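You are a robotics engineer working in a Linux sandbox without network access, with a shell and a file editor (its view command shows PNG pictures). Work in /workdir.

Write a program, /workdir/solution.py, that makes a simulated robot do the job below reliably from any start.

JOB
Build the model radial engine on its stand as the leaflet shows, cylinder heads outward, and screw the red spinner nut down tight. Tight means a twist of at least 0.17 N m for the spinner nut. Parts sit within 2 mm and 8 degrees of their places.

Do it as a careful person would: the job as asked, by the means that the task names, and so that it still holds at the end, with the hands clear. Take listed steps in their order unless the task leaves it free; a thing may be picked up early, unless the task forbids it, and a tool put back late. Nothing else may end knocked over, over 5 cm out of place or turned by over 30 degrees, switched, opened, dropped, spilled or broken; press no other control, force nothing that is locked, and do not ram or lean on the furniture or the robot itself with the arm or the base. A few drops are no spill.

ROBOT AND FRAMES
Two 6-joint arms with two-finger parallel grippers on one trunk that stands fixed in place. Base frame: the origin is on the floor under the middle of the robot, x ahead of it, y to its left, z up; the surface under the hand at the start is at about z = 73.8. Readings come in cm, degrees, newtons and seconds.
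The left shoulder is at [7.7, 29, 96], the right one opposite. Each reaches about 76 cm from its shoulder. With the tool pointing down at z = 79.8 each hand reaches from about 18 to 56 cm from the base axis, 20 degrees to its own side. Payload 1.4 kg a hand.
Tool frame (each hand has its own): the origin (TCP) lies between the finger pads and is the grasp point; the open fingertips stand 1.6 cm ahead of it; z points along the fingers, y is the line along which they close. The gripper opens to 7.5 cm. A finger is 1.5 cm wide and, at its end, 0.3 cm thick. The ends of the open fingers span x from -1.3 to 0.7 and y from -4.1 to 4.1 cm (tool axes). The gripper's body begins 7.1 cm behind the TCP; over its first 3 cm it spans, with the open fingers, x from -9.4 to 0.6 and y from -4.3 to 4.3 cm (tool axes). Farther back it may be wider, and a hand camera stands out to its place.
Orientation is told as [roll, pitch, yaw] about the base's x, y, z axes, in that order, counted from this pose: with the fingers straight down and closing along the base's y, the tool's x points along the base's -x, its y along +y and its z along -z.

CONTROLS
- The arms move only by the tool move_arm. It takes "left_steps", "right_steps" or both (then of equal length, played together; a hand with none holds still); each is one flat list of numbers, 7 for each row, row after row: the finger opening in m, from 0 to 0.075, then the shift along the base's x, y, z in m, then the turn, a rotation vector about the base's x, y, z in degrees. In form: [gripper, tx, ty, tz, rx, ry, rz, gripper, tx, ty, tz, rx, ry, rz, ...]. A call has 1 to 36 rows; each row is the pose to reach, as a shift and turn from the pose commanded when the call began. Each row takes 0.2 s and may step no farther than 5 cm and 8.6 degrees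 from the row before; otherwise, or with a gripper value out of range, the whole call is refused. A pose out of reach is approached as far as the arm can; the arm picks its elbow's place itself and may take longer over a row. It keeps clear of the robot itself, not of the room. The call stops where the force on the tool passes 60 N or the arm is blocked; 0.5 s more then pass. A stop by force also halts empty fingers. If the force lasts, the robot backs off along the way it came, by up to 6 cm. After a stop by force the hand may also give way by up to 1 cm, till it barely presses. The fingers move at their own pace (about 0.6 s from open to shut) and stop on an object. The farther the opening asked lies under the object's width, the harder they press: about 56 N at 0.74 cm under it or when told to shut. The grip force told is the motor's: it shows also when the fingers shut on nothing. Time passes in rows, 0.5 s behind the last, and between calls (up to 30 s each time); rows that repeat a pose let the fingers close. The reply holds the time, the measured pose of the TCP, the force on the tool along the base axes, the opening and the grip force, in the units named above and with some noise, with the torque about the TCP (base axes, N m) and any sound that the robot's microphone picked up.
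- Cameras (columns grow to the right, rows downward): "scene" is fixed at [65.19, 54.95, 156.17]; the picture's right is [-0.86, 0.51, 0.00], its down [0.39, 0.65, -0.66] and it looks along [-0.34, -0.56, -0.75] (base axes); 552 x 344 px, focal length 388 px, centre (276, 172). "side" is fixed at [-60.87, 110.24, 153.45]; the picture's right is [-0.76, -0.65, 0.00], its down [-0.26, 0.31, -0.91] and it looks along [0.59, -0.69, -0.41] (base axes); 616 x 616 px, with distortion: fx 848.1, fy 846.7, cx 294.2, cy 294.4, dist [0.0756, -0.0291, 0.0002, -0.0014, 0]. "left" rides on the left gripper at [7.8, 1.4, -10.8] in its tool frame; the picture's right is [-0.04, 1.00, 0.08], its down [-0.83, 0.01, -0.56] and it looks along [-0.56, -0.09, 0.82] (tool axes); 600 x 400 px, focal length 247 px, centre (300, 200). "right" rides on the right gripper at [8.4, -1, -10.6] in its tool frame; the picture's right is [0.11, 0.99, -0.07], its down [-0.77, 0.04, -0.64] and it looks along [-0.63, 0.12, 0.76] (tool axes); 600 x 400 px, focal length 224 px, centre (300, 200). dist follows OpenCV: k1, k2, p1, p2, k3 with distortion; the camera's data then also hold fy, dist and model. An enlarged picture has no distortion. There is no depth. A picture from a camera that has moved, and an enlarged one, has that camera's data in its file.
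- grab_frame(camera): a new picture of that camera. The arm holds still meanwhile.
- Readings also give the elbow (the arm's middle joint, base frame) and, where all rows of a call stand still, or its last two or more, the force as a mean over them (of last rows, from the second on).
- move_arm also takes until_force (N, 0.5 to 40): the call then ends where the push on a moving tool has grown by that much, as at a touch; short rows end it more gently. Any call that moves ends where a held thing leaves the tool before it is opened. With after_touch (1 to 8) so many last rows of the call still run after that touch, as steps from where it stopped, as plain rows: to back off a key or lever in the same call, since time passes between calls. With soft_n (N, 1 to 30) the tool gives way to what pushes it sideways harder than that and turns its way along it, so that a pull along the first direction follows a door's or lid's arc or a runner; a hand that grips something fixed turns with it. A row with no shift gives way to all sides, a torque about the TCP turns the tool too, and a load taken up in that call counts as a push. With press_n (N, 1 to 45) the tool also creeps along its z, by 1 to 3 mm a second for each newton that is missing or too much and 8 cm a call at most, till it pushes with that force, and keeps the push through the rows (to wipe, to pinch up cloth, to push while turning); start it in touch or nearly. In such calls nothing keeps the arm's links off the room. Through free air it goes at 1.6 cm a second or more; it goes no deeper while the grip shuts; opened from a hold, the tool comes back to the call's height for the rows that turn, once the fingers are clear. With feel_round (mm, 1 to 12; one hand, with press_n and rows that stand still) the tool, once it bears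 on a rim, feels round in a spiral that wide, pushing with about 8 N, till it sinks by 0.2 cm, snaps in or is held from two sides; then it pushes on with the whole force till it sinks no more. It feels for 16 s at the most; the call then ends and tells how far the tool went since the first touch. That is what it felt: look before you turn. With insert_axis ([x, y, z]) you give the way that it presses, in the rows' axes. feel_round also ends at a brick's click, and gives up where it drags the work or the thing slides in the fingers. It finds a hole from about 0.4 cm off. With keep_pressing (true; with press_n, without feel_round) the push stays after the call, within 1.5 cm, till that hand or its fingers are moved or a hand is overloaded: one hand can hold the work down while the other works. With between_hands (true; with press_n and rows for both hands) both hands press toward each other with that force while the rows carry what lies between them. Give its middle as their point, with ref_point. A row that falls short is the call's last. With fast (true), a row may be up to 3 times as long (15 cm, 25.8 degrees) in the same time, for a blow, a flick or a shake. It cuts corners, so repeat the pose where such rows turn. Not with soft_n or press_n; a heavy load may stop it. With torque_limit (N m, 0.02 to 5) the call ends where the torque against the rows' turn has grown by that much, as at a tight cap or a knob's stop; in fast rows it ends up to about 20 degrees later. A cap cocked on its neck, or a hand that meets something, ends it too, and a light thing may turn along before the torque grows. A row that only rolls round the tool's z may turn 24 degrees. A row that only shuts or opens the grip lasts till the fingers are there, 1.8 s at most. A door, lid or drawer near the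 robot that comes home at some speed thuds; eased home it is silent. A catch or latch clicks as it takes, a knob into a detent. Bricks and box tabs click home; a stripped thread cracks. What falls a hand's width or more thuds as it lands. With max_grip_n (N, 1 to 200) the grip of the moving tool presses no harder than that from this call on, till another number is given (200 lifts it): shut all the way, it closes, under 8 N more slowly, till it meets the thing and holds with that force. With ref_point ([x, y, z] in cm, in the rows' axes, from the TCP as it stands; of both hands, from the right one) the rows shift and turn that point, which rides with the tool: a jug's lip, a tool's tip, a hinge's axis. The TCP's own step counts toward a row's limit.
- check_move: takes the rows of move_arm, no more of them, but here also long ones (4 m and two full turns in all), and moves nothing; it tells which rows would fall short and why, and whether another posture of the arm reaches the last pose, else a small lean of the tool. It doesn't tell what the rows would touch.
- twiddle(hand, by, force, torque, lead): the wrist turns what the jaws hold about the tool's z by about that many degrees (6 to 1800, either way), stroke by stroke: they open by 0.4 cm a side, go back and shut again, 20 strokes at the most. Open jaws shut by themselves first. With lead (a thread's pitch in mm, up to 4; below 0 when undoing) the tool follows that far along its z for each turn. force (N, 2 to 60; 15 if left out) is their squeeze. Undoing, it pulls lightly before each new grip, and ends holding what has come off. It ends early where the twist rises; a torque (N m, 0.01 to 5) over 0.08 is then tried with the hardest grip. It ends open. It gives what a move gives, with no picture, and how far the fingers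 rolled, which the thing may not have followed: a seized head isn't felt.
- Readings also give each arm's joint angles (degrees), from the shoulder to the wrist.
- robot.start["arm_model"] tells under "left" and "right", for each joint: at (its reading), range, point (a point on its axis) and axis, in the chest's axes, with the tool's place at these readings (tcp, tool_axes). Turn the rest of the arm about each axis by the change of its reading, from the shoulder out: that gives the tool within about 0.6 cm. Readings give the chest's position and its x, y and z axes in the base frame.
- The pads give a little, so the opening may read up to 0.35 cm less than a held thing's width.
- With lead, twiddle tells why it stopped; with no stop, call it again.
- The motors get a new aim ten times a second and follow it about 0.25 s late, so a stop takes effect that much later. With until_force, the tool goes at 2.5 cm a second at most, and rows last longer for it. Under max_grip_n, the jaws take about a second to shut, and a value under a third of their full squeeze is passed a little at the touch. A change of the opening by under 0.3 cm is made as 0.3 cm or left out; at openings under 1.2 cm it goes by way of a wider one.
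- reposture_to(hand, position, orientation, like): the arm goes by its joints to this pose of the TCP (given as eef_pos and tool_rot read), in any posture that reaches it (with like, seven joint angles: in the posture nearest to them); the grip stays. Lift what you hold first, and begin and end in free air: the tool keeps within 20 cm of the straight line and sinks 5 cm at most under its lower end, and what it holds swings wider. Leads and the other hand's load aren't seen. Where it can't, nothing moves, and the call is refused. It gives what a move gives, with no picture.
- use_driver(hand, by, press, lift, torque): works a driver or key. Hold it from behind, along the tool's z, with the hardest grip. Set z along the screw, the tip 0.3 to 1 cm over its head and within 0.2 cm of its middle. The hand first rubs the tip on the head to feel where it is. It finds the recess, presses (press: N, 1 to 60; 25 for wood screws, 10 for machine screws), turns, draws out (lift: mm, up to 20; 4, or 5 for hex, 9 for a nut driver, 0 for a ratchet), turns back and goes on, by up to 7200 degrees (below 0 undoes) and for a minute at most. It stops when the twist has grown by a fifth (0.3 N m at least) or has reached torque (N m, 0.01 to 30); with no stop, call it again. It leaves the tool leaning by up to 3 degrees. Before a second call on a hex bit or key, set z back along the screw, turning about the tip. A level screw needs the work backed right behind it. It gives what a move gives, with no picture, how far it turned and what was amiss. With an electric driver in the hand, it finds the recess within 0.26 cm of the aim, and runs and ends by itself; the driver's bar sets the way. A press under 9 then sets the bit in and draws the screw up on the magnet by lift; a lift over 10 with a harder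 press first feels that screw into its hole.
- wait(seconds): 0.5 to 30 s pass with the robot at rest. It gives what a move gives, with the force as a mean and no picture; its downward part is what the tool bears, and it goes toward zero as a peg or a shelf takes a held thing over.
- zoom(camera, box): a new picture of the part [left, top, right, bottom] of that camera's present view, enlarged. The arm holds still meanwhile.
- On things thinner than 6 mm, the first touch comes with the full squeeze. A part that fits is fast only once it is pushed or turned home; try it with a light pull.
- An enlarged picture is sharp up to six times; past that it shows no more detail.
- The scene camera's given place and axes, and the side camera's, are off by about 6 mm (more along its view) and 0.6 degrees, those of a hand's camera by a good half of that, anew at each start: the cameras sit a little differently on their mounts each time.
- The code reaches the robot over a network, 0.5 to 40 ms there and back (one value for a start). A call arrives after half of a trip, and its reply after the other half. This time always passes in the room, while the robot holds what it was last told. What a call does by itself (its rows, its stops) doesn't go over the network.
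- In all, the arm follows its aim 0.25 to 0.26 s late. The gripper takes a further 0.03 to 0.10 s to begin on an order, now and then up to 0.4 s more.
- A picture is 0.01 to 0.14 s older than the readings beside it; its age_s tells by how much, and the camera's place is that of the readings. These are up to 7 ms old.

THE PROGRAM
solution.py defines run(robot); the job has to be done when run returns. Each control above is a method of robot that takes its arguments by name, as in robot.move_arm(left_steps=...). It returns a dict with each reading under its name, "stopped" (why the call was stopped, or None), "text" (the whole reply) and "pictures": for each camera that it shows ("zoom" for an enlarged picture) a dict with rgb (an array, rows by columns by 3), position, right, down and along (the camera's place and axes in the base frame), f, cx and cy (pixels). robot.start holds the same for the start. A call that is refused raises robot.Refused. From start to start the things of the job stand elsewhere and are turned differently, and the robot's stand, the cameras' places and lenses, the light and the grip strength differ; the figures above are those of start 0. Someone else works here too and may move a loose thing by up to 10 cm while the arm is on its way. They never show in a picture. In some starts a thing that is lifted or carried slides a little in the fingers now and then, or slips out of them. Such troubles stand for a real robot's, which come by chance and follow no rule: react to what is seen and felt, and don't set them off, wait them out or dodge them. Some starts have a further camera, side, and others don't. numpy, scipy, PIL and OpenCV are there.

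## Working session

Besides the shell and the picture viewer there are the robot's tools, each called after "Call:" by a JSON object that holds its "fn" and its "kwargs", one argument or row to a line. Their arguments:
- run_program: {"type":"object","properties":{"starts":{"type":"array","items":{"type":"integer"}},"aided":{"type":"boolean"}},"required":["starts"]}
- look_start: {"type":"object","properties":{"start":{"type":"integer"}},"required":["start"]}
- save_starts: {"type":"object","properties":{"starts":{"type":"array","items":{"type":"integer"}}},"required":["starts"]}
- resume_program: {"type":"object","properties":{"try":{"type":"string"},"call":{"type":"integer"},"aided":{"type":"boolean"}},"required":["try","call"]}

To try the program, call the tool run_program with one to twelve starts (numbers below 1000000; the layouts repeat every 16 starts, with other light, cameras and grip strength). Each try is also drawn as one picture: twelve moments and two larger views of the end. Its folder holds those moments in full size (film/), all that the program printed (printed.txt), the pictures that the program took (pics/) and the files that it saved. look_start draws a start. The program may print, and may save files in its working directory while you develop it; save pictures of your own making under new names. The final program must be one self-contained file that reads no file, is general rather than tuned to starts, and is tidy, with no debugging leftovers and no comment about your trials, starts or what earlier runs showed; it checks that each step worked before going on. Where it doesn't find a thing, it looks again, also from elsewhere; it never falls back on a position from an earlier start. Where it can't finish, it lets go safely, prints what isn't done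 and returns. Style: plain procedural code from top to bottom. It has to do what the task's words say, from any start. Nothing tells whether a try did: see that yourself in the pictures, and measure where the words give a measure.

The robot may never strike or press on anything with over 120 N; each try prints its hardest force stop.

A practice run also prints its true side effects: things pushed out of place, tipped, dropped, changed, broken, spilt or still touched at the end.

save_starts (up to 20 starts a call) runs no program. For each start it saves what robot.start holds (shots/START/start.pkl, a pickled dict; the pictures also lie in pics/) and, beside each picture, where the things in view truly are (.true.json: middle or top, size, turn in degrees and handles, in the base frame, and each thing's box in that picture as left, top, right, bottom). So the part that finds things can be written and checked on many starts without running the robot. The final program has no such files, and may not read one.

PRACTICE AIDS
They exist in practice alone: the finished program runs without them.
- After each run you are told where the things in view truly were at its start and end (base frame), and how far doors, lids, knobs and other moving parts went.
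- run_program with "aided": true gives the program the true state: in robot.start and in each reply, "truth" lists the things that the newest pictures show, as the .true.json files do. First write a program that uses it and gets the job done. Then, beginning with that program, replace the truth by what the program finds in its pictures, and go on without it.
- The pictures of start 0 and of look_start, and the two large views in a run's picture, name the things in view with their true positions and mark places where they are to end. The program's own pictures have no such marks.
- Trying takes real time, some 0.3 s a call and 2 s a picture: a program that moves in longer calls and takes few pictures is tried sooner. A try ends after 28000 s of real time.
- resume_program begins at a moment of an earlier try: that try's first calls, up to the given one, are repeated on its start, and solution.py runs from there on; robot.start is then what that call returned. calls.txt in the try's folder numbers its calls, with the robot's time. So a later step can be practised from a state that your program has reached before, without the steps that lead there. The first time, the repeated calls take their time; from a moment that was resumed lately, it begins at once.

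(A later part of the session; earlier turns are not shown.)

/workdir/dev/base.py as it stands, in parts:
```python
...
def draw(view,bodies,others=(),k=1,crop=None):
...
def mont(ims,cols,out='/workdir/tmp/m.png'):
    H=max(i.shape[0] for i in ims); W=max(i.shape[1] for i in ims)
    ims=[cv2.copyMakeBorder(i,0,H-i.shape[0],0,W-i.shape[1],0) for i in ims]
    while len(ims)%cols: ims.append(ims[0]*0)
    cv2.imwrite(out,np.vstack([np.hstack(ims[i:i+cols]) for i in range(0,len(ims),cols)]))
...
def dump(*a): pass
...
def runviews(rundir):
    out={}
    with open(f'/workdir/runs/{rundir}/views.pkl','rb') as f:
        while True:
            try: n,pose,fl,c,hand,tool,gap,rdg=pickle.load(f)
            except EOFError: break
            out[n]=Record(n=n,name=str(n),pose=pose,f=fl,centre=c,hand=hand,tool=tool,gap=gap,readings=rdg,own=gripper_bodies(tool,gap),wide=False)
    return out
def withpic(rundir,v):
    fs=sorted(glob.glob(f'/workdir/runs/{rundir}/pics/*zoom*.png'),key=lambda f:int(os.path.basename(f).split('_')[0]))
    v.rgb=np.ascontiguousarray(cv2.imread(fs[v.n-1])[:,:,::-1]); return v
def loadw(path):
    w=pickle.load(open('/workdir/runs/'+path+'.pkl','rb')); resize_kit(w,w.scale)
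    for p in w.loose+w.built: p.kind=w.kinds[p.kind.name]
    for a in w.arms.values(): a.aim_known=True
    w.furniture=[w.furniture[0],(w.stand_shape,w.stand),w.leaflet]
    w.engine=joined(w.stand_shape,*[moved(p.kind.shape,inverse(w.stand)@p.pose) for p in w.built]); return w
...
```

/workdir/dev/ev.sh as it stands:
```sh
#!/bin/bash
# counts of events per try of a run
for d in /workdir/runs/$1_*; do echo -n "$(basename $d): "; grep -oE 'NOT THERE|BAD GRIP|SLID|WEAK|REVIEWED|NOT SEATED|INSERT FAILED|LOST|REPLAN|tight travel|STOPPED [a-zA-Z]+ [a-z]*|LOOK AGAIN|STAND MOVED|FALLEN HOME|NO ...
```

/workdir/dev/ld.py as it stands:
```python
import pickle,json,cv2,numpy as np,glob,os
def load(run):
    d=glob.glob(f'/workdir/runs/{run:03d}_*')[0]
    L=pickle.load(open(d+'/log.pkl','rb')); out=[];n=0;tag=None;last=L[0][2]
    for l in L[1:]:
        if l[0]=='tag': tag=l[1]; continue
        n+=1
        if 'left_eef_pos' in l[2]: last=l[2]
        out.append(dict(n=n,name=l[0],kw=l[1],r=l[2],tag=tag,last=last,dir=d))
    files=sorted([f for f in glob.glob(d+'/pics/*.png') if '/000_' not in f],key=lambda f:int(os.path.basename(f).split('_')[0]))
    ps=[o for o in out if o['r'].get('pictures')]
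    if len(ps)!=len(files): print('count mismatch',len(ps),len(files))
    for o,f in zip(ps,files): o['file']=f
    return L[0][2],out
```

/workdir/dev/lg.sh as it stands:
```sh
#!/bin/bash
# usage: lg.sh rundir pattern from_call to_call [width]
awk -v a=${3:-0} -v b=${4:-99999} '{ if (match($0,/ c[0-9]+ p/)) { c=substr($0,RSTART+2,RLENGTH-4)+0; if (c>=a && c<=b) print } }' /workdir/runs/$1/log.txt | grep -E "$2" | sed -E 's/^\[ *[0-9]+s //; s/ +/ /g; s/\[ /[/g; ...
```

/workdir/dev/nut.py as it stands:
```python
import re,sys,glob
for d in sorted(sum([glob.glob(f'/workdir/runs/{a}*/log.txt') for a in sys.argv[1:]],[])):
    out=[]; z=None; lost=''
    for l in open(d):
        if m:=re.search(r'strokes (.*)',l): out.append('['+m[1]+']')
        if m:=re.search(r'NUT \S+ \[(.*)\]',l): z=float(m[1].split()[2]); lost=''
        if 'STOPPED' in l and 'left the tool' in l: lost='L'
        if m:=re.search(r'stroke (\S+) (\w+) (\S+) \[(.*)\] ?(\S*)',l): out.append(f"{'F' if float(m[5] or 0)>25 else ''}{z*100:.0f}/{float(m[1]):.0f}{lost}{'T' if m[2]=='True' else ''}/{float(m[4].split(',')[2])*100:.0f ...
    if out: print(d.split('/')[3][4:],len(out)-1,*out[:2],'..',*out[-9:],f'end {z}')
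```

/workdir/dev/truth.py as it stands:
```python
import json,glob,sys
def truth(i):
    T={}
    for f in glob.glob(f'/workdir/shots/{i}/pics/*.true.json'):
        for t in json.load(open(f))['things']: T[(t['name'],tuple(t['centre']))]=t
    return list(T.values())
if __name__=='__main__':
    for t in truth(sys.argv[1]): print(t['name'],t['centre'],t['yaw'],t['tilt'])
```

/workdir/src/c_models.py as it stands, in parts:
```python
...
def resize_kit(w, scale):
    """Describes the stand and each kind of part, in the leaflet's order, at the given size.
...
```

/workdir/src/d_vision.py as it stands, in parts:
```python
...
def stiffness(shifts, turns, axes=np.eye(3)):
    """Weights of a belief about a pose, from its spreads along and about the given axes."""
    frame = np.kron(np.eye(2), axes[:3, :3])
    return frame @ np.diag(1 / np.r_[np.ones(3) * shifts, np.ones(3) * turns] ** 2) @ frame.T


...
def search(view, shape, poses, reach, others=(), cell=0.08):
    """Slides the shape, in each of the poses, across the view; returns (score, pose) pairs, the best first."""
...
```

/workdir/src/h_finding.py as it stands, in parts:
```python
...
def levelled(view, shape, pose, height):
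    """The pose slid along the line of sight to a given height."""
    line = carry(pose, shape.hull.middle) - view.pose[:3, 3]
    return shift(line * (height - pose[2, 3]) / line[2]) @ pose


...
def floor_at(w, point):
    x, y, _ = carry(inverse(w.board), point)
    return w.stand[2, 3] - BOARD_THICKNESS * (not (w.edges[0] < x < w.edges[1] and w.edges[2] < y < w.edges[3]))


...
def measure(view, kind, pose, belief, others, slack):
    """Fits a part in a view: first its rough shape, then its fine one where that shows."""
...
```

Call:
{"fn": "run_program", "kwargs": {
  "starts": [49,57,11,67,69,70,77,84],
  "aided": true
}}

```text
start 49: the program ran to its end; ended at 1325 s after 844 calls; force stops 0; side effects: none; picture: runs/027_start49/film.png
truly, at the start (base frame, cm): engine stand middle [41.8, -10.1, 78.3], turned -88.0 degrees; model crankshaft middle [49.9, 23.0, 80.3], turned 75.0 degrees; finned cylinder middle [33.5, -39.0, 76.7], turned -88.0 degrees; finned cylinder middle [26.6, -23.0, 76.7], turned -51.0 degrees; finned cylinder middle [29.8, 13.4, 76.7], turned -96.0 degrees; finned cylinder middle [35.3, 21.2, 76.7], turned -97.0 degrees; finned cylinder middle [27.1, -10.7, 76.7], turned -65.0 degrees; finned cylinder middle [52.5, 16.9, 76.7], turned 164.0 degrees; finned cylinder middle [53.9, 2.7, 76.7], turned 74.0 degrees; finned cylinder middle [45.9, -45.2, 76.7], turned -163.0 degrees; finned cylinder middle [24.8, 9.1, 76.3], turned -160.0 degrees; ignition ring middle [40.3, -27.5, 75.7], turned 142.0 degrees; large brass gear middle [24.0, -33.4, 75.8], turned 173.0 degrees; gear cover middle [24.9, 1.0, 75.6], turned -159.0 degrees; small steel gear middle [24.0, -39.3, 75.7], turned 69.0 degrees; nose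 case middle [37.4, -43.8, 75.9], turned -71.0 degrees
truly, at the end (base frame, cm): engine stand middle [41.9, -10.0, 78.3], turned -88.0 degrees; model crankshaft middle [41.8, -10.0, 85.4], turned 0.0 degrees; finned cylinder middle [47.5, -5.0, 79.9], turned 42.0 degrees; finned cylinder middle [47.8, -14.7, 79.9], turned -38.0 degrees; finned cylinder middle [43.4, -17.5, 79.9], turned -78.0 degrees; finned cylinder middle [34.6, -7.7, 79.9], turned 162.0 degrees; finned cylinder middle [49.5, -9.8, 79.9], turned 2.0 degrees; finned cylinder middle [42.9, -2.5, 79.9], turned 82.0 degrees; finned cylinder middle [34.8, -12.9, 79.9], turned -158.0 degrees; finned cylinder middle [37.9, -3.6, 79.9], turned 122.0 degrees; finned cylinder middle [38.3, -16.8, 79.9], turned -118.0 degrees; ignition ring middle [41.9, -10.1, 82.0], turned 14.0 degrees; large brass gear middle [41.8, -10.0, 82.2], turned -36.0 degrees; gear cover middle [41.9, -10.0, 83.6], turned -62.0 degrees; small steel gear middle [41.9, -10.0, 84.9], turned -107.0 degrees; nose case middle [41.9, -10.0, 86.3], turned 7.0 degrees
The engine is built and its spinner nut is tight.
calls 844 wait 2530 cpu 203

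start 57: the program ran to its end; ended at 1231 s after 750 calls; force stops 0; side effects: none; picture: runs/027_start57/film.png
truly, at the start (base frame, cm): engine stand middle [51.4, -20.6, 77.0], turned -92.0 degrees; model crankshaft middle [58.1, 14.0, 78.8], turned 12.0 degrees; finned cylinder middle [55.8, -41.5, 75.6], turned -142.0 degrees; finned cylinder middle [34.9, -16.5, 75.6], turned 134.0 degrees; finned cylinder middle [37.0, 8.1, 75.6], turned 122.0 degrees; finned cylinder middle [44.6, 8.1, 75.6], turned 15.0 degrees; finned cylinder middle [47.1, -37.3, 75.6], turned -150.0 degrees; finned cylinder middle [56.3, 0.8, 75.6], turned -106.0 degrees; finned cylinder middle [64.6, 12.4, 75.6], turned -129.0 degrees; finned cylinder middle [56.9, -46.4, 75.6], turned -138.0 degrees; finned cylinder middle [32.2, -8.9, 75.2], turned -168.0 degrees; ignition ring middle [58.5, -56.9, 74.5], turned -20.0 degrees; large brass gear middle [38.9, 17.4, 74.7], turned -154.0 degrees; gear cover middle [37.6, -40.7, 74.8], turned 139.0 degrees; small steel gear middle [31.9, -44.3, 74.6], turned 39.0 degrees; nose case middle [33.0, -35.4, 74.8], turned -136.0 degrees
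truly, at the end (base frame, cm): engine stand middle [51.5, -20.6, 77.0], turned -92.0 degrees; model crankshaft middle [51.5, -20.6, 83.5], turned -4.0 degrees; finned cylinder middle [48.2, -14.5, 78.5], turned 118.0 degrees; finned cylinder middle [56.6, -25.2, 78.5], turned -42.0 degrees; finned cylinder middle [57.0, -16.4, 78.5], turned 37.0 degrees; finned cylinder middle [58.3, -20.8, 78.5], turned -2.0 degrees; finned cylinder middle [52.4, -27.4, 78.5], turned -82.0 degrees; finned cylinder middle [45.1, -18.0, 78.5], turned 158.0 degrees; finned cylinder middle [44.9, -22.7, 78.5], turned -162.0 degrees; finned cylinder middle [47.8, -26.4, 78.5], turned -122.0 degrees; finned cylinder middle [52.9, -13.8, 78.5], turned 78.0 degrees; ignition ring middle [51.5, -20.6, 80.4], turned 48.0 degrees; large brass gear middle [51.5, -20.6, 80.5], turned 158.0 degrees; gear cover middle [51.5, -20.5, 81.8], turned -148.0 degrees; small steel gear middle [51.5, -20.6, 83.0], turned -7.0 degrees; nose case middle [51.5, -20.6, 84.2], turned 162.0 degrees
The engine is built and its spinner nut is tight.
calls 750 wait 2458 cpu 217

start 11: the program ran to its end; ended at 1912 s after 1171 calls; force stops 0; side effects: none; picture: runs/027_start11/film.png
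truly, at the start (base frame, cm): engine stand middle [56.6, 2.4, 77.2], turned -75.0 degrees; model crankshaft middle [60.7, 39.0, 79.0], turned 104.0 degrees; finned cylinder middle [49.5, -32.9, 75.7], turned 42.0 degrees; finned cylinder middle [57.1, -11.0, 75.7], turned 160.0 degrees; finned cylinder middle [45.5, 19.8, 75.7], turned 142.0 degrees; finned cylinder middle [48.7, 31.0, 75.7], turned -165.0 degrees; finned cylinder middle [41.3, -3.5, 75.7], turned 23.0 degrees; finned cylinder middle [64.6, 27.4, 75.7], turned 133.0 degrees; finned cylinder middle [39.1, 10.8, 75.7], turned 117.0 degrees; finned cylinder middle [64.5, -20.5, 75.7], turned 133.0 degrees; finned cylinder middle [44.4, 9.9, 75.7], turned -172.0 degrees; ignition ring middle [61.3, -34.6, 74.8], turned -143.0 degrees; large brass gear middle [38.9, 28.3, 74.9], turned -91.0 degrees; gear cover middle [38.8, -18.1, 75.0], turned 148.0 degrees; small steel gear middle [43.0, -27.8, 74.8], turned -145.0 degrees; nose case middle [49.1, -25.1, 75.0], turned -129.0 degrees
truly, at the end (base frame, cm): engine stand middle [56.7, 2.4, 77.2], turned -76.0 degrees; model crankshaft middle [56.7, 2.4, 83.6], turned 103.0 degrees; finned cylinder middle [63.4, 4.0, 78.6], turned 15.0 degrees; finned cylinder middle [54.9, -4.2, 78.6], turned -106.0 degrees; finned cylinder middle [60.8, 7.9, 78.6], turned 54.0 degrees; finned cylinder middle [56.3, 9.2, 78.6], turned 94.0 degrees; finned cylinder middle [63.0, -0.6, 78.6], turned -26.0 degrees; finned cylinder middle [49.9, 3.1, 78.6], turned 174.0 degrees; finned cylinder middle [59.6, -3.9, 78.6], turned -66.0 degrees; finned cylinder middle [51.9, 7.3, 78.6], turned 135.0 degrees; finned cylinder middle [51.1, -1.5, 78.6], turned -146.0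 degrees; ignition ring middle [56.8, 2.4, 80.6], turned -142.0 degrees; large brass gear middle [56.8, 2.4, 80.7], turned 178.0 degrees; gear cover middle [56.8, 2.4, 82.0], turned -178.0 degrees; small steel gear middle [56.8, 2.4, 83.2], turned -170.0 degrees; nose case middle [56.7, 2.4, 84.4], turned -137.0 degrees
The engine is built and its spinner nut is tight.
calls 1171 wait 3744 cpu 272

start 67: the program ran to its end; ended at 1841 s after 1249 calls; force stops 0; side effects: none; picture: runs/027_start67/film.png
truly, at the start (base frame, cm): engine stand middle [46.5, -21.2, 78.4], turned -167.0 degrees; model crankshaft middle [59.2, 16.5, 80.4], turned -167.0 degrees; finned cylinder middle [51.7, -45.8, 76.9], turned -12.0 degrees; finned cylinder middle [42.4, 0.1, 76.9], turned 178.0 degrees; finned cylinder middle [33.8, -2.7, 76.9], turned -139.0 degrees; finned cylinder middle [45.2, 14.2, 76.9], turned 119.0 degrees; finned cylinder middle [23.2, -39.6, 76.6], turned 174.0 degrees; finned cylinder middle [58.5, 5.9, 76.9], turned -42.0 degrees; finned cylinder middle [61.2, -1.3, 76.9], turned -128.0 degrees; finned cylinder middle [45.0, -52.3, 76.9], turned 139.0 degrees; finned cylinder middle [39.1, 18.3, 76.9], turned 138.0 degrees; ignition ring middle [50.0, -38.2, 75.9], turned 59.0 degrees; large brass gear middle [41.4, 8.0, 76.0], turned -160.0 degrees; gear cover middle [33.4, -48.6, 76.1], turned -125.0 degrees; small steel gear middle [38.9, -38.6, 75.9], turned 159.0 degrees; nose case middle [35.2, -34.4, 76.1], turned -107.0 degrees
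truly, at the end (base frame, cm): engine stand middle [46.6, -21.2, 78.4], turned -167.0 degrees; model crankshaft middle [46.6, -21.2, 85.3], turned -169.0 degrees; finned cylinder middle [53.9, -20.9, 79.9], turned 3.0 degrees; finned cylinder middle [47.5, -14.0, 79.9], turned 83.0 degrees; finned cylinder middle [52.4, -25.7, 79.9], turned -37.0 degrees; finned cylinder middle [52.0, -16.3, 79.9], turned 42.0 degrees; finned cylinder middle [39.8, -24.0, 79.9], turned -158.0 degrees; finned cylinder middle [39.6, -19.1, 79.9], turned 163.0 degrees; finned cylinder middle [43.2, -27.7, 79.9], turned -117.0 degrees; finned cylinder middle [48.2, -28.4, 79.9], turned -77.0 degrees; finned cylinder middle [42.6, -15.1, 79.9], turned 123.0 degrees; ignition ring middle [46.5, -21.3, 82.0], turned 65.0 degrees; large brass gear middle [46.6, -21.3, 82.2], turned 169.0 degrees; gear cover middle [46.6, -21.3, 83.5], turned -82.0 degrees; small steel gear middle [46.6, -21.2, 84.8], turned 180.0 degrees; nose case middle [46.6, -21.2, 86.1], turned -83.0 degrees
The engine is built and its spinner nut is tight.
calls 1249 wait 3166 cpu 448

start 69: the program ran to its end; ended at 1211 s after 746 calls; force stops 0; side effects: none; picture: runs/027_start69/film.png
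truly, at the start (base frame, cm): engine stand middle [56.4, -10.2, 77.0], turned 166.0 degrees; model crankshaft middle [62.4, 21.4, 78.9], turned -53.0 degrees; finned cylinder middle [62.5, -39.9, 75.5], turned -79.0 degrees; finned cylinder middle [35.0, -15.7, 75.1], turned -135.0 degrees; finned cylinder middle [40.2, -9.6, 75.5], turned 173.0 degrees; finned cylinder middle [48.5, 18.9, 75.5], turned 64.0 degrees; finned cylinder middle [38.4, 3.2, 75.5], turned 91.0 degrees; finned cylinder middle [60.8, 13.8, 75.5], turned -168.0 degrees; finned cylinder middle [67.5, 27.3, 75.5], turned -177.0 degrees; finned cylinder middle [43.1, -26.9, 75.5], turned 57.0 degrees; finned cylinder middle [40.1, 17.7, 75.5], turned 68.0 degrees; ignition ring middle [52.0, -27.6, 74.5], turned 3.0 degrees; large brass gear middle [36.6, -31.2, 74.6], turned -78.0 degrees; gear cover middle [41.2, 24.8, 74.6], turned -93.0 degrees; small steel gear middle [40.0, -40.5, 74.5], turned -146.0 degrees; nose case middle [40.4, -48.0, 73.8], turned 165.0 degrees
truly, at the end (base frame, cm): engine stand middle [56.4, -10.2, 77.0], turned 166.0 degrees; model crankshaft middle [56.4, -10.2, 83.9], turned -105.0 degrees; finned cylinder middle [63.2, -13.1, 78.5], turned -24.0 degrees; finned cylinder middle [51.1, -5.1, 78.5], turned 136.0 degrees; finned cylinder middle [55.6, -2.9, 78.5], turned 96.0 degrees; finned cylinder middle [54.7, -17.3, 78.5], turned -104.0 degrees; finned cylinder middle [60.5, -4.1, 78.5], turned 56.0 degrees; finned cylinder middle [49.1, -9.7, 78.5], turned 176.0 degrees; finned cylinder middle [50.5, -14.6, 78.5], turned -144.0 degrees; finned cylinder middle [63.4, -8.1, 78.5], turned 16.0 degrees; finned cylinder middle [59.7, -16.8, 78.5],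 turned -64.0 degrees; ignition ring middle [56.5, -10.3, 80.6], turned -112.0 degrees; large brass gear middle [56.4, -10.2, 80.7], turned 3.0 degrees; gear cover middle [56.4, -10.2, 82.1], turned -137.0 degrees; small steel gear middle [56.4, -10.2, 83.4], turned -56.0 degrees; nose case middle [56.4, -10.2, 84.7], turned 151.0 degrees
The engine is built and its spinner nut is tight.
calls 746 wait 2578 cpu 156

start 70: the program ran to its end; ended at 1264 s after 783 calls; force stops 0; side effects: none; picture: runs/027_start70/film.png
truly, at the start (base frame, cm): engine stand middle [56.4, -0.1, 77.9], turned -88.0 degrees; model crankshaft middle [64.2, 31.3, 79.9], turned 93.0 degrees; finned cylinder middle [65.0, -26.7, 76.4], turned 77.0 degrees; finned cylinder middle [41.5, 5.2, 76.4], turned 5.0 degrees; finned cylinder middle [39.7, -1.7, 76.4], turned 172.0 degrees; finned cylinder middle [46.6, 28.1, 76.4], turned 116.0 degrees; finned cylinder middle [34.4, -21.0, 76.0], turned -179.0 degrees; finned cylinder middle [62.7, 25.6, 76.4], turned 168.0 degrees; finned cylinder middle [41.2, 10.0, 76.4], turned -167.0 degrees; finned cylinder middle [61.0, -38.5, 76.4], turned -3.0 degrees; finned cylinder middle [55.2, 13.7, 76.4], turned -151.0 degrees; ignition ring middle [48.9, -17.7, 75.3], turned -72.0 degrees; large brass gear middle [52.0, -31.3, 75.5], turned -69.0 degrees; gear cover middle [36.4, 19.1, 75.2], turned 151.0 degrees; small steel gear middle [42.3, -24.7, 75.4], turned -30.0 degrees; nose case middle [41.0, -32.0, 75.5], turned 137.0 degrees
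truly, at the end (base frame, cm): engine stand middle [56.5, -0.1, 78.0], turned -88.0 degrees; model crankshaft middle [56.5, -0.1, 85.0], turned 91.0 degrees; finned cylinder middle [62.1, 4.9, 79.5], turned 43.0 degrees; finned cylinder middle [63.9, 0.1, 79.5], turned 2.0 degrees; finned cylinder middle [58.0, -7.4, 79.5], turned -78.0 degrees; finned cylinder middle [57.5, 7.4, 79.5], turned 82.0 degrees; finned cylinder middle [49.5, -2.9, 79.5], turned -158.0 degrees; finned cylinder middle [52.5, 6.2, 79.5], turned 122.0 degrees; finned cylinder middle [53.0, -6.8, 79.5], turned -118.0 degrees; finned cylinder middle [62.4, -4.7, 79.5], turned -38.0 degrees; finned cylinder middle [49.3, 2.2, 79.5], turned 163.0 degrees; ignition ring middle [56.5, -0.2, 81.7], turned -8.0 degrees; large brass gear middle [56.4, -0.1, 81.8], turned -66.0 degrees; gear cover middle [56.4, -0.1, 83.2], turned 78.0 degrees; small steel gear middle [56.4, -0.1, 84.5], turned 48.0 degrees; nose case middle [56.5, -0.1, 85.8], turned -131.0 degrees
The engine is built and its spinner nut is tight.
calls 783 wait 2999 cpu 161

start 77: the program ran to its end; ended at 1107 s after 722 calls; force stops 0; side effects: none; picture: runs/027_start77/film.png
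truly, at the start (base frame, cm): engine stand middle [49.1, -10.7, 78.3], turned 12.0 degrees; model crankshaft middle [49.2, 19.6, 80.3], turned 137.0 degrees; finned cylinder middle [39.0, -50.7, 76.7], turned 78.0 degrees; finned cylinder middle [33.4, -22.9, 76.7], turned 147.0 degrees; finned cylinder middle [44.0, 25.1, 76.7], turned -162.0 degrees; finned cylinder middle [37.6, 15.8, 76.7], turned 69.0 degrees; finned cylinder middle [32.3, -30.7, 76.7], turned 9.0 degrees; finned cylinder middle [53.1, 12.6, 76.7], turned -30.0 degrees; finned cylinder middle [33.1, -9.4, 76.7], turned 132.0 degrees; finned cylinder middle [50.3, -49.0, 76.7], turned 164.0 degrees; finned cylinder middle [48.8, 7.7, 76.7], turned -70.0 degrees; ignition ring middle [40.1, -35.0, 75.7], turned 50.0 degrees; large brass gear middle [28.2, 0.1, 75.9], turned -47.0 degrees; gear cover middle [38.8, -43.1, 75.9], turned -98.0 degrees; small steel gear middle [29.9, -45.6, 75.8], turned 166.0 degrees; nose case middle [26.0, -38.3, 75.9], turned 167.0 degrees
truly, at the end (base frame, cm): engine stand middle [49.1, -10.7, 78.3], turned 12.0 degrees; model crankshaft middle [49.1, -10.7, 85.3], turned 100.0 degrees; finned cylinder middle [53.1, -17.0, 79.9], turned -58.0 degrees; finned cylinder middle [43.2, -6.1, 79.9], turned 142.0 degrees; finned cylinder middle [47.6, -3.4, 79.9], turned 102.0 degrees; finned cylinder middle [56.3, -13.1, 79.9], turned -18.0 degrees; finned cylinder middle [56.1, -7.9, 79.9], turned 22.0 degrees; finned cylinder middle [43.5, -15.7, 79.9], turned -138.0 degrees; finned cylinder middle [52.7, -4.1, 79.9], turned 62.0 degrees; finned cylinder middle [48.0, -18.1, 79.9], turned -98.0 degrees; finned cylinder middle [41.7, -11.0, 79.9], turned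 -178.0 degrees; ignition ring middle [49.1, -10.7, 82.0], turned 99.0 degrees; large brass gear middle [49.1, -10.7, 82.1], turned -109.0 degrees; gear cover middle [49.1, -10.7, 83.6], turned -115.0 degrees; small steel gear middle [49.1, -10.7, 84.9], turned 146.0 degrees; nose case middle [49.1, -10.7, 86.2], turned 136.0 degrees
The engine is built and its spinner nut is tight.
calls 722 wait 2389 cpu 124

start 84: the program ran to its end; ended at 1248 s after 758 calls; force stops 0; side effects: none; picture: runs/027_start84/film.png
truly, at the start (base frame, cm): engine stand middle [44.9, 2.7, 77.0], turned -76.0 degrees; model crankshaft middle [41.4, 33.3, 78.9], turned -174.0 degrees; finned cylinder middle [52.9, -22.6, 75.5], turned 141.0 degrees; finned cylinder middle [26.9, -17.0, 74.7], turned -95.0 degrees; finned cylinder middle [29.6, 9.4, 75.5], turned 166.0 degrees; finned cylinder middle [28.6, 29.1, 75.5], turned 55.0 degrees; finned cylinder middle [51.4, -9.4, 75.5], turned -103.0 degrees; finned cylinder middle [45.8, 27.8, 75.5], turned -134.0 degrees; finned cylinder middle [29.7, 20.8, 75.5], turned 103.0 degrees; finned cylinder middle [38.1, -31.5, 75.5], turned -89.0 degrees; finned cylinder middle [48.1, 16.5, 75.5], turned 105.0 degrees; ignition ring middle [45.3, -19.9, 74.6], turned -98.0 degrees; large brass gear middle [45.9, -30.8, 74.7], turned -124.0 degrees; gear cover middle [21.6, 18.7, 74.4], turned 0.0 degrees; small steel gear middle [48.8, -38.0, 73.7], turned 42.0 degrees; nose case middle [32.4, -33.6, 74.7], turned 120.0 degrees
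truly, at the end (base frame, cm): engine stand middle [44.9, 2.8, 77.0], turned -76.0 degrees; model crankshaft middle [45.0, 2.8, 83.6], turned 103.0 degrees; finned cylinder middle [43.0, -4.0, 78.5], turned -106.0 degrees; finned cylinder middle [40.0, 7.9, 78.5], turned 134.0 degrees; finned cylinder middle [47.9, -3.7, 78.5], turned -66.0 degrees; finned cylinder middle [51.8, 4.5, 78.5], turned 14.0 degrees; finned cylinder middle [37.9, 3.5, 78.5], turned 174.0 degrees; finned cylinder middle [49.1, 8.4, 78.5], turned 54.0 degrees; finned cylinder middle [39.1, -1.2, 78.5], turned -147.0 degrees; finned cylinder middle [51.3, -0.3, 78.5], turned -26.0 degrees; finned cylinder middle [44.5, 9.8, 78.5], turned 94.0 degrees; ignition ring middle [44.9, 2.8, 80.5], turned -52.0 degrees; large brass gear middle [45.0, 2.7, 80.6], turned -39.0 degrees; gear cover middle [44.9, 2.7, 81.9], turned 56.0 degrees; small steel gear middle [45.0, 2.7, 83.2], turned 80.0 degrees; nose case middle [45.0, 2.7, 84.4], turned 87.0 degrees
The engine is built and its spinner nut is tight.
calls 758 wait 2598 cpu 183
```

```bash
cd /workdir; bash dev/ev.sh 027; python3 dev/nut.py 027; python3 dev/stat.py 027 | cut -c1-60; for d in runs/027_*; do echo $d; grep -E "ring at|nudged" $d/log.txt | sed -E 's/^\[[^]]*\]//; s/ +/ /g' | cut -c1-80; done
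```

```text
027_start11: 3 INSERT FAILED;2 KEY;1 REVIEWED;2 SLID;2 STOPPED stopped in;15 WEAK;8 down 1;3 down 2;1 down 3;13 held hidden;2 tight travel;
027_start49: 3 KEY;1 LOOK AGAIN;1 NO PLAN;1 REVIEWED;1 SLID;3 STOPPED stopped in;10 WEAK;5 down 1;2 down 2;4 held hidden;4 tight travel;
027_start57: 3 KEY;1 LOOK AGAIN;1 NOT THERE;1 REVIEWED;3 STOPPED stopped in;5 WEAK;4 down 1;2 down 2;1 down 3;8 held hidden;5 tight travel;
027_start67: 1 ASKEW;1 BAD GRIP;5 KEY;5 LOOK AGAIN;1 LOST;3 NO PLAN;1 NOT THERE;2 REVIEWED;1 SLID;1 STAND MOVED;5 STOPPED stopped in;26 WEAK;5 down 1;3 down 2;1 down 3;3 held hidden;3 tight travel;
027_start69: 1 BAD GRIP;2 KEY;1 REVIEWED;2 STOPPED stopped in;4 WEAK;6 down 1;1 down 2;13 held hidden;1 tight travel;
027_start70: 1 INSERT FAILED;3 KEY;1 REVIEWED;3 STOPPED stopped in;37 WEAK;3 down 1;1 down 2;10 held hidden;2 tight travel;
027_start77: 3 KEY;2 REVIEWED;1 SLID;3 STOPPED stopped in;1 WEAK;4 down 1;2 down 2;5 held hidden;2 tight travel;
027_start84: 5 KEY;1 LOOK AGAIN;1 LOST;1 REVIEWED;1 SLID;5 STOPPED stopped in;15 WEAK;1 down 1;4 held hidden;3 tight travel;
start11 26 [left 23 45.0] 68/110/6 .. 16/110/7 14/110/10 10/110/8 F8/19/9 7/110/7 F3/20/12 3/19T/-6 F3/19T/32 F1/9T/1 end 0.01
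start49 19 [right 31 7.5] 63/150/6 .. 19/149/8 17/149/9 15/150/3 19/150/6 20/149/7 F13/19/21 8/1T/2 F-2/14T/6 F-9/0T/2 end -0.09
start57 14 [right 31 7.5] 42/150/2 .. 23/150/9 21/149/3 17/150/6 14/150/10 11/150/10 13/150/8 0/142T/-2 F-3/13T/6 F-1/0T/4 end -0.01
start67 21 [right 31 0.0] 67/150/3 .. 23/150/6 14/150/5 11/150/5 F20/19/9 7/28T/3 F18/18/25 9/24T/-1 F18/3T/10 F19/0T/9 end 0.19
start69 18 [right 25 37.5] 56/120/12 .. 23/120/6 18/119/6 16/120/5 12/120/5 11/120/8 7/120/7 3/23T/1 F3/18T/51 F3/1T/6 end 0.03
start70 29 [right 23 52.5] 76/110/5 .. F18/19/4 16/110/5 F11/19/6 10/109/11 F6/19T/28 F2/19/20 6/1T/6 F6/2T/8 F5/1T/8 end 0.05
start77 21 [right 30 30.0] 72/145/4 .. 23/145/5 17/145/4 12/145/8 F10/20/7 8/145/10 F6/19/24 3/1T/-2 F5/5T/6 F4/1T/9 end 0.04
start84 19 [left 31 15.0] 61/150/0 .. 20/149/3 17/149/7 13/149/5 11/149/2 6/65T/-5 F2/19/20 4/2T/-2 F6/3T/5 F3/2T/6 end 0.03
crankshaft    tries [5 2 1] lying 0.78 z 0.08±0.06 held 0.79
cylinder      tries [46 16  7  3] lying 0.82 z 0.14±0.14 hel
brass gear    tries [7 0 1] lying 0.71 z 0.25±0.07 held 0.69
ignition ring tries [6 1 0 0 0 1] lying 0.88 z 0.10±0.08 hel
gear cover    tries [8] lying 0.88 z 0.14±0.05 held 0.84/0.6
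steel gear    tries [8] lying 0.64 z 0.14±0.11 held 0.62/0.5
nose case     tries [8] lying 0.92 z 0.17±0.07 held 0.86/0.7
spacer        tries [7 1] lying 0.90 z 0.16±0.07 held 0.88/0
propeller     tries [8] lying 0.87 z 0.11±0.18 held 0.82/0.7
spinner nut   tries [] lying 0.85 z -0.01±0.08 held 0.85/0.8
runs/027_start11
 ring at [ 0.01 0.09 0. -0.17 0.21 3.09]
runs/027_start49
 ring at [-0.01 -0.1 0. 0.65 0.09 17.26]
 nudged 0.13 apart 0.55 beyond -0.22 tips 0.56 2.09 2.13
 nudged 0.13 apart 0.56 beyond -0.15 tips 0.52 2.25 2.22
 nudged 0.08 apart 0.56 beyond -0.1 tips 0.51 2.34 2.34
runs/027_start57
 ring at [ 0.06 -0.12 0. 0.53 -0.14 0.41]
 nudged 0.16 apart 0.42 beyond -0.22 tips 0.51 1.82 1.81
runs/027_start67
 ring at [-0.09 -0.03 0. 0.14 -0.35 17.18]
runs/027_start69
 ring at [ 0.06 -0.06 0. 0.67 -0.74 12.12]
runs/027_start70
 ring at [ 0.21 0.06 0. 0.02 -0.25 4.63]
 nudged 0.19 apart 0.54 beyond -0.22 tips 0.52 1.99 1.95
 nudged 0.19 apart 0.61 beyond -0.12 tips 0.47 2.33 2.35
 nudged 0.15 apart 0.59 beyond -0.03 tips 0.35 2.46 2.45
 nudged 0.08 apart 0.63 beyond 0.01 tips 0.23 2.63 2.65
runs/027_start77
 ring at [ 0.13 -0.1 0. 0.48 -0.27 6.9 ]
 nudged 0.2 apart 0.48 beyond -0.22 tips 0.48 1.93 1.9
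 nudged 0.12 apart 0.42 beyond -0.16 tips 0.14 1.95 1.9
 nudged 0.12 apart 0.49 beyond -0.09 tips 0.16 2.21 2.2
runs/027_start84
 ring at [ 0.22 0.07 0. 0.67 -0.22 -0.15]
 nudged 0.24 apart 0.48 beyond -0.22 tips 0.54 1.95 1.92
 nudged 0.21 apart 0.48 beyond -0.1 tips 0.54 2.19 2.24
 nudged 0.2 apart 0.55 beyond -0.22 tips 0.54 2.11 2.14
 nudged 0.14 apart 0.55 beyond -0.14 tips 0.54 2.26 2.24
 nudged 0.09 apart 0.55 beyond -0.1 tips 0.53 2.35 2.34
```

View /workdir/runs/027_start67/film.png

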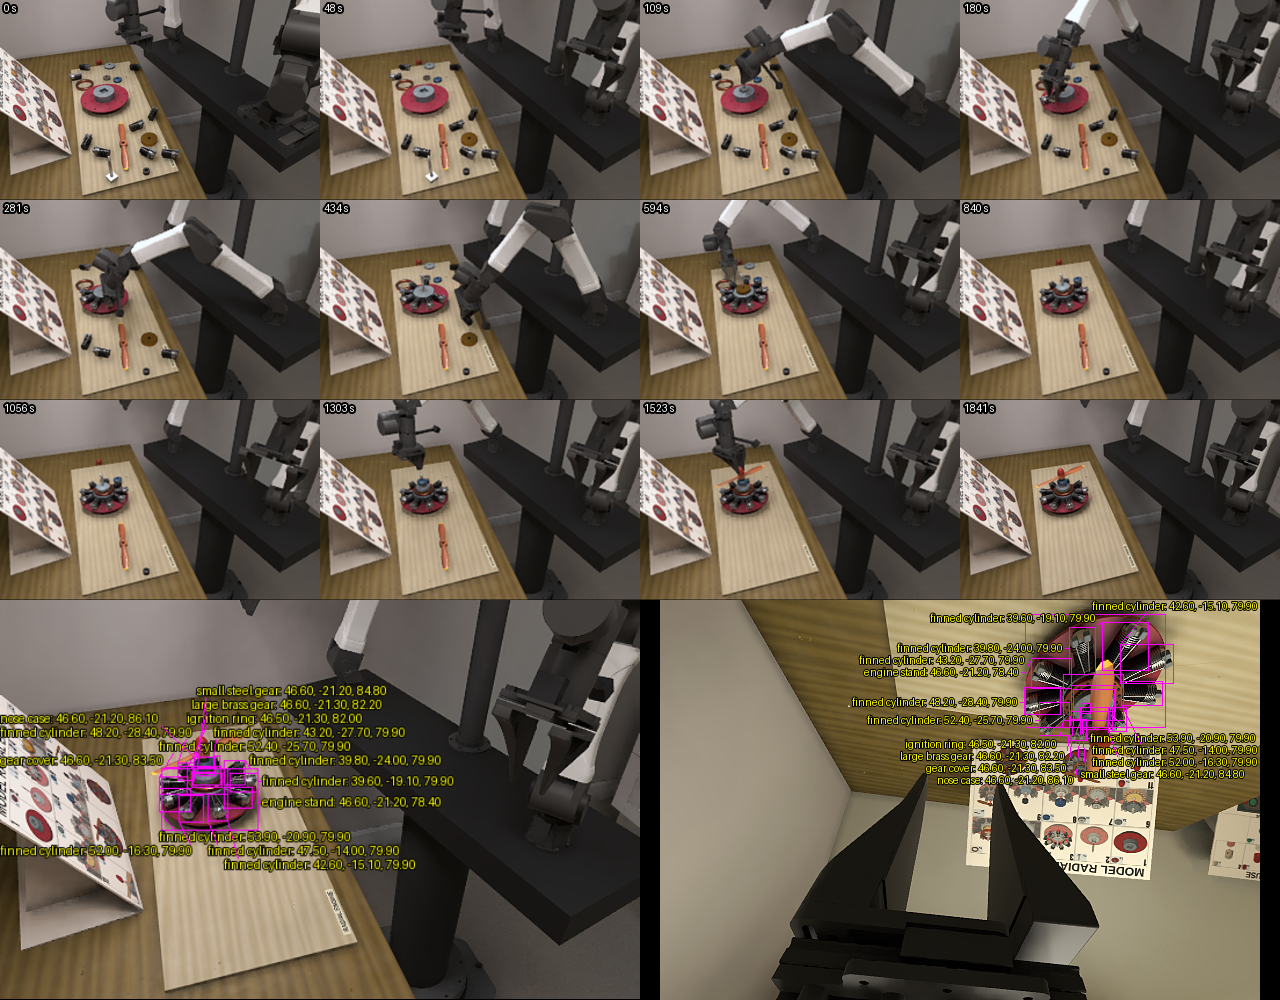

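```bash
cd /workdir && for s in 49 57 67 70 84; do grep -E "STOPPED" runs/027_start$s/log.txt | sed -E 's/^\[ *[0-9]+s //; s/stopped in //; s/; the commanded.*//' | cut -c1-110| tr '\n' '|' | sed 's/the torque grew by the amount asked/TQ/g; s/ STOPPED//g; s/ hand//g'; echo; done; sh dev/lg.sh 027_start67 'LOST|LOOK|found|STAND|NO PLAN|plan nose|lying nose|BAD|NOT|doubtful|checkpoint' 500 1100 230 | tail -42
```

```text
c824 p399] row 3 (right): TQ|c831 p401] row 13 (right): TQ|c838 p403] row 4 (right): TQ|
c729 p340] row 14 (right): TQ|c737 p342] row 10 (right): TQ|c744 p344] row 3 (right): TQ|
c475 p231] row 5 (right): the held thing left the tool|c1216 p697] row 9 (right): TQ|c1229 p701] row 8 (right): TQ|c1236 p703] row 6 (right): TQ|c1243 p705] row 4 (right): TQ|
c763 p325] row 2 (right): TQ|c770 p327] row 4 (right): TQ|c777 p329] row 3 (right): TQ|
c292 p150] row 6 (right): the held thing left the tool|c726 p329] row 15 (left): TQ|c739 p333] row 3 (left): TQ|c746 p335] row 5 (left): TQ|c753 p337] row 4 (left): TQ|
c521 p267] doubtful [('steel gear', 0.69, array([41., -37., 75.])), ('steel gear', 0.59, array([69., -2., 76.])), ('steel gear', 0.55, array([68., -6., 75.])), ('steel gear', 0.53, array([64., -42., 76.])), ('steel gear', 0.69, ar
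c579 p315] doubtful [('steel gear', 0.69, array([41., -37., 75.])), ('steel gear', 0.68, array([40., -37., 75.])), ('steel gear', 0.51, array([49., -31., 77.])), ('steel gear', 0.55, array([67., -6., 75.]))]
c579 p315] found [('nose case', [34.6, -35.0, 75.4], 0, 0.95), ('propeller', [50.7, 4.6, 75.4], 0, 0.92), ('spacer', [49.7, 19.2, 75.4], 0, 0.91), ('spinner nut', [35.5, -56.6, 74.5], 0, 0.86), ('steel gear', [63.7, -43.2, 76.3], 
c583 p316] NOT THERE
c583 p316] ==== checkpoint 583 built 13
c583 p316] LOOK AGAIN
c628 p352] STAND MOVED [[0.04 0.49 0.07 0.47 -0.48 0.06]
c628 p352] doubtful [('steel gear', 0.71, array([40., -37., 75.])), ('steel gear', 0.52, array([50., -30., 77.])), ('steel gear', 0.56, array([67., -3., 75.])), ('steel gear', 0.53, array([63., -43., 76.])), ('steel gear', 0.69, a
c686 p400] doubtful [('steel gear', 0.52, array([56., -24., 80.])), ('steel gear', 0.69, array([40., -38., 75.])), ('steel gear', 0.54, array([66., -3., 75.])), ('steel gear', 0.5, array([64., -43., 76.]))]
c686 p400] found [('steel gear', [70.7, -42.8, 76.3], 84, 0.78)]
c686 p400] NO PLAN
c686 p400] ==== checkpoint 686 built 13
c686 p400] LOOK AGAIN
c730 p436] doubtful [('steel gear', 0.7, array([40., -37., 75.])), ('steel gear', 0.54, array([68., -3., 75.])), ('steel gear', 0.68, array([40., -37., 75.])), ('steel gear', 0.64, array([66., -3., 76.])), ('steel gear', 0.57, arr
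c730 p436] found [('steel gear', [65.2, -18.0, 76.5], 136, 0.76)]
c730 p436] NO PLAN
c730 p436] ==== checkpoint 730 built 13
c730 p436] LOOK AGAIN
c774 p472] doubtful [('steel gear', 0.67, array([65., -18., 77.])), ('steel gear', 0.72, array([40., -37., 75.])), ('steel gear', 0.61, array([50., -32., 77.])), ('steel gear', 0.61, array([70., -3., 76.])), ('steel gear', 0.59, a
c832 p520] doubtful [('steel gear', 0.67, array([40., -37., 75.])), ('steel gear', 0.68, array([40., -37., 75.])), ('steel gear', 0.62, array([68., -3., 76.])), ('steel gear', 0.54, array([49., -14., 77.])), ('steel gear', 0.5, ar
c832 p520] found [('steel gear', [65.4, -18.4, 76.5], 141, 0.71)]
c832 p520] NO PLAN
c832 p520] ==== checkpoint 832 built 13
c832 p520] LOOK AGAIN
c876 p556] doubtful [('steel gear', 0.69, array([65., -18., 76.])), ('steel gear', 0.72, array([40., -37., 75.])), ('steel gear', 0.55, array([50., -30., 77.])), ('steel gear', 0.55, array([68., -3., 75.])), ('steel gear', 0.54, a
c934 p604] doubtful [('steel gear', 0.69, array([40., -37., 75.])), ('steel gear', 0.69, array([40., -38., 75.])), ('steel gear', 0.68, array([79., -4., 76.])), ('steel gear', 0.56, array([68., -6., 75.])), ('steel gear', 0.67, ar
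c934 p604] found [('steel gear', [40.5, -37.5, 75.4], 0, 0.69)]
c956 p614] ==== checkpoint 956 built 14
c956 p614] plan nose case 2 [34.55 -35.02] [('r', 0.2, 7), ('r', 0.5, 7)] 
c958 p615] lying nose case 0.91 [-0.07 -0.02 0.07 -0.38 -0.15 -0.] lean 0.41 z 0.07
c978 p624] ==== checkpoint 978 built 15
c986 p625] BAD GRIP 3.31
c989 p626] ==== checkpoint 989 built 15
c1005 p629] ==== checkpoint 1005 built 15
c1031 p639] ==== checkpoint 1031 built 16
c1059 p653] ==== checkpoint 1059 built 17
```

```bash
cd /workdir && for s in 11 70; do grep -n "INSERT FAILED" runs/027_start$s/log.txt | cut -d: -f1 | while read n; do sed -n "$((n-5)),$((n+1))p" runs/027_start$s/log.txt | sed -E 's/^\[ *[0-9]+s //; s/ +/ /g' | cut -c1-130; echo; done; done
```

```text
c549 p229] rel [ 0.3 -0.29 2.18 -0.28 -2.08 0.65]
c550 p229] down 0 [ 0.03 -0.52 1.65 -1.89 -0.21 -0.34] [-4.1, 2.5, 9.1]
c551 p230] held [0.69] 1834 [-0.25 0.07 -0.03 -2.29 -6.47 1.14] gap 2.52 SLID
c552 p231] engine 0.69 3806 [-0.12 -0.32 -0.25 -0.26 -0.28 -0.17] 
c552 p231] sits? cylinder [ 0.28 -0.41 1.92 -4.71 -6.43 1.37] along -0.05 across 1.99
c552 p231] INSERT FAILED
c555 p232] held [0.7] 1857 [ 0.01 -0.01 -0.02 -0.04 -0.12 -0.07] gap 2.52 

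c561 p236] held [0.72] 1926 [-0.08 0.01 -0.03 -0.3 -2.62 0.09] gap 2.52 
c562 p237] engine 0.68 3567 [-0.1 -0.23 -0.28 -0.3 -0.24 0.05] 
c562 p237] sits? cylinder [ 0.31 -0.38 2.09 -2.86 -2.45 0.8 ] along -0.35 across 2.12
c564 p238] held [0.72] 1958 [-0.05 0.01 -0.02 -0.27 -1.51 0.19] gap 2.52 
c565 p239] engine 0.68 3456 [-0.11 -0.14 -0.18 -0.28 -0.22 0.19] WEAK
c565 p239] INSERT FAILED
c568 p240] held [0.7] 1966 [-0.06 0.02 0.05 -0.61 -0.25 0.1 ] gap 2.52 

c777 p305] rel [-0.12 -0.09 8.31 -0.25 0.07 -0.23]
c780 p305] down 2 [-0.02 -0.06 1.03 0.3 -0.38 0.01] [-3.1, -0.3, 3.5]
c781 p306] held [0.75] 896 [-0.01 0. -0.01 0.1 -0.36 -0.15] gap 0.92 
c782 p307] engine 0.74 3552 [-0. 0.01 -0.05 0.13 -0.05 -0.78] 
c782 p307] sits? ignition ring [ 0.22 -0.05 1.16 0.21 -0.74 -0. ] along 0.11 across 0.32
c782 p307] INSERT FAILED
c785 p308] held [0.79] 973 [-0.02 -0.01 0.02 0.03 -0.02 -0.04] gap 0.92 

c534 p259] held [0.86] 180 [ 0.06 0. -0.08 0.12 0.32 -0.12] gap 2.6 
c536 p260] held [0.84] 176 [-0.01 -0. 0.01 0.18 0.06 -0.18] gap 2.6 
c537 p261] engine 0.56 1098 [ 0.04 0.17 -0.02 0.2 -0.13 0.13] WEAK
c539 p262] held [0.84] 177 [ 0.01 0. -0.01 -0.02 0.03 0.02] gap 2.6 
c540 p263] engine 0.55 1169 [ 0.14 0.11 -0.02 0.17 -0.35 0.17] WEAK
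c540 p263] INSERT FAILED
c543 p264] held [0.84] 176 [-0. 0. 0. 0. -0.06 -0. ] gap 2.6 
```

```bash
cd /workdir && cat > tmp/g1.py <<'E'
exec(open('/workdir/dev/base.py').read())
import re
obs=[]
for d in sorted(glob.glob('runs/02[5-7]_*')):
    run=d[5:]; V=None
    cps=sorted(int(os.path.basename(f)[1:-4]) for f in glob.glob(f'{d}/w*.pkl'))
    for l in open(d+'/log.txt'):
        if m:=re.search(r' c(\d+) p(\d+)\] lying (\w+ gear) (\S+)',l):
            if float(m[4])<.55: continue
            V=V or runviews(run); w=loadw(f'{run}/w{max(x for x in cps if x<int(m[1]))}'); v=withpic(run,V[int(m[2])])
            part=[p for p in w.loose if p.kind.name==m[3]][0]; k=part.kind
            st=levelled(v,k.shape,search(v,k.shape,[part.pose],1.0)[0][1],part.pose[2,3]); r=measure(v,k,st,stiffness((1,1,.2),5),[],.1)
            S=np.diag([1/w.scale]*3+[1]); sc=lambda T: np.c_[T[:,:3],S@T[:,3]]
            v.pose=sc(v.pose); v.own=[]
            obs.append(Record(kind=m[3],view=v,pose=sc(r.pose),support=r.support,floor=floor_at(w,r.pose[:3,3])/w.scale,run=run))
pickle.dump(obs,open('tmp/gears.pkl','wb')); print(len(obs))
w=Record(); resize_kit(w,1.0)
ims=[]
for name in ('steel gear','brass gear'):
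    for o in [o for o in obs if o.kind==name][::9][:3]: ims.append(draw(o.view,[(w.kinds[name].fine,o.pose)],k=2,crop=(520,420)))
mont(ims,3)
E
python3 tmp/g1.py
```

```text
Traceback (most recent call last):
  File "/workdir/tmp/g1.py", line 11, in <module>
    part=[p for p in w.loose if p.kind.name==m[3]][0]; k=part.kind
         ~~~~~~~~~~~~~~~~~~~~~~~~~~~~~~~~~~~~~~~~~^^^
IndexError: list index out of range
```

View /workdir/tmp/m.png

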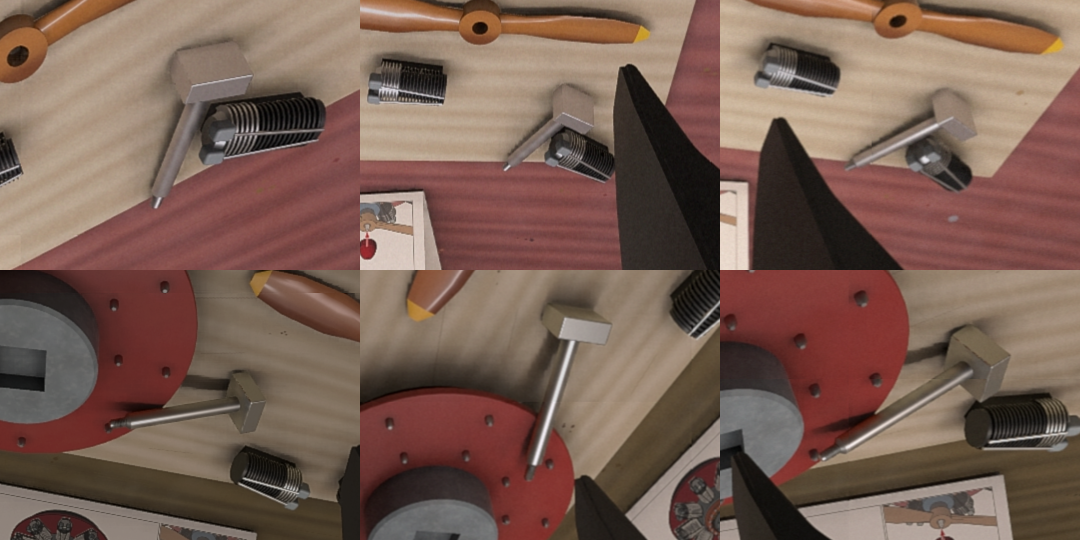

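```bash
cd /workdir && sed -i "s/part=\[p for p in w.loose if p.kind.name==m\[3\]\]\[0\]; k=part.kind/part=[p for p in w.loose if p.kind.name==m[3]]\n            if not part: continue\n            part=part[0]; k=part.kind/; s/            obs.append(/            if r.support>.55: obs.append(/" tmp/g1.py && python3 tmp/g1.py
```

```text
38
```

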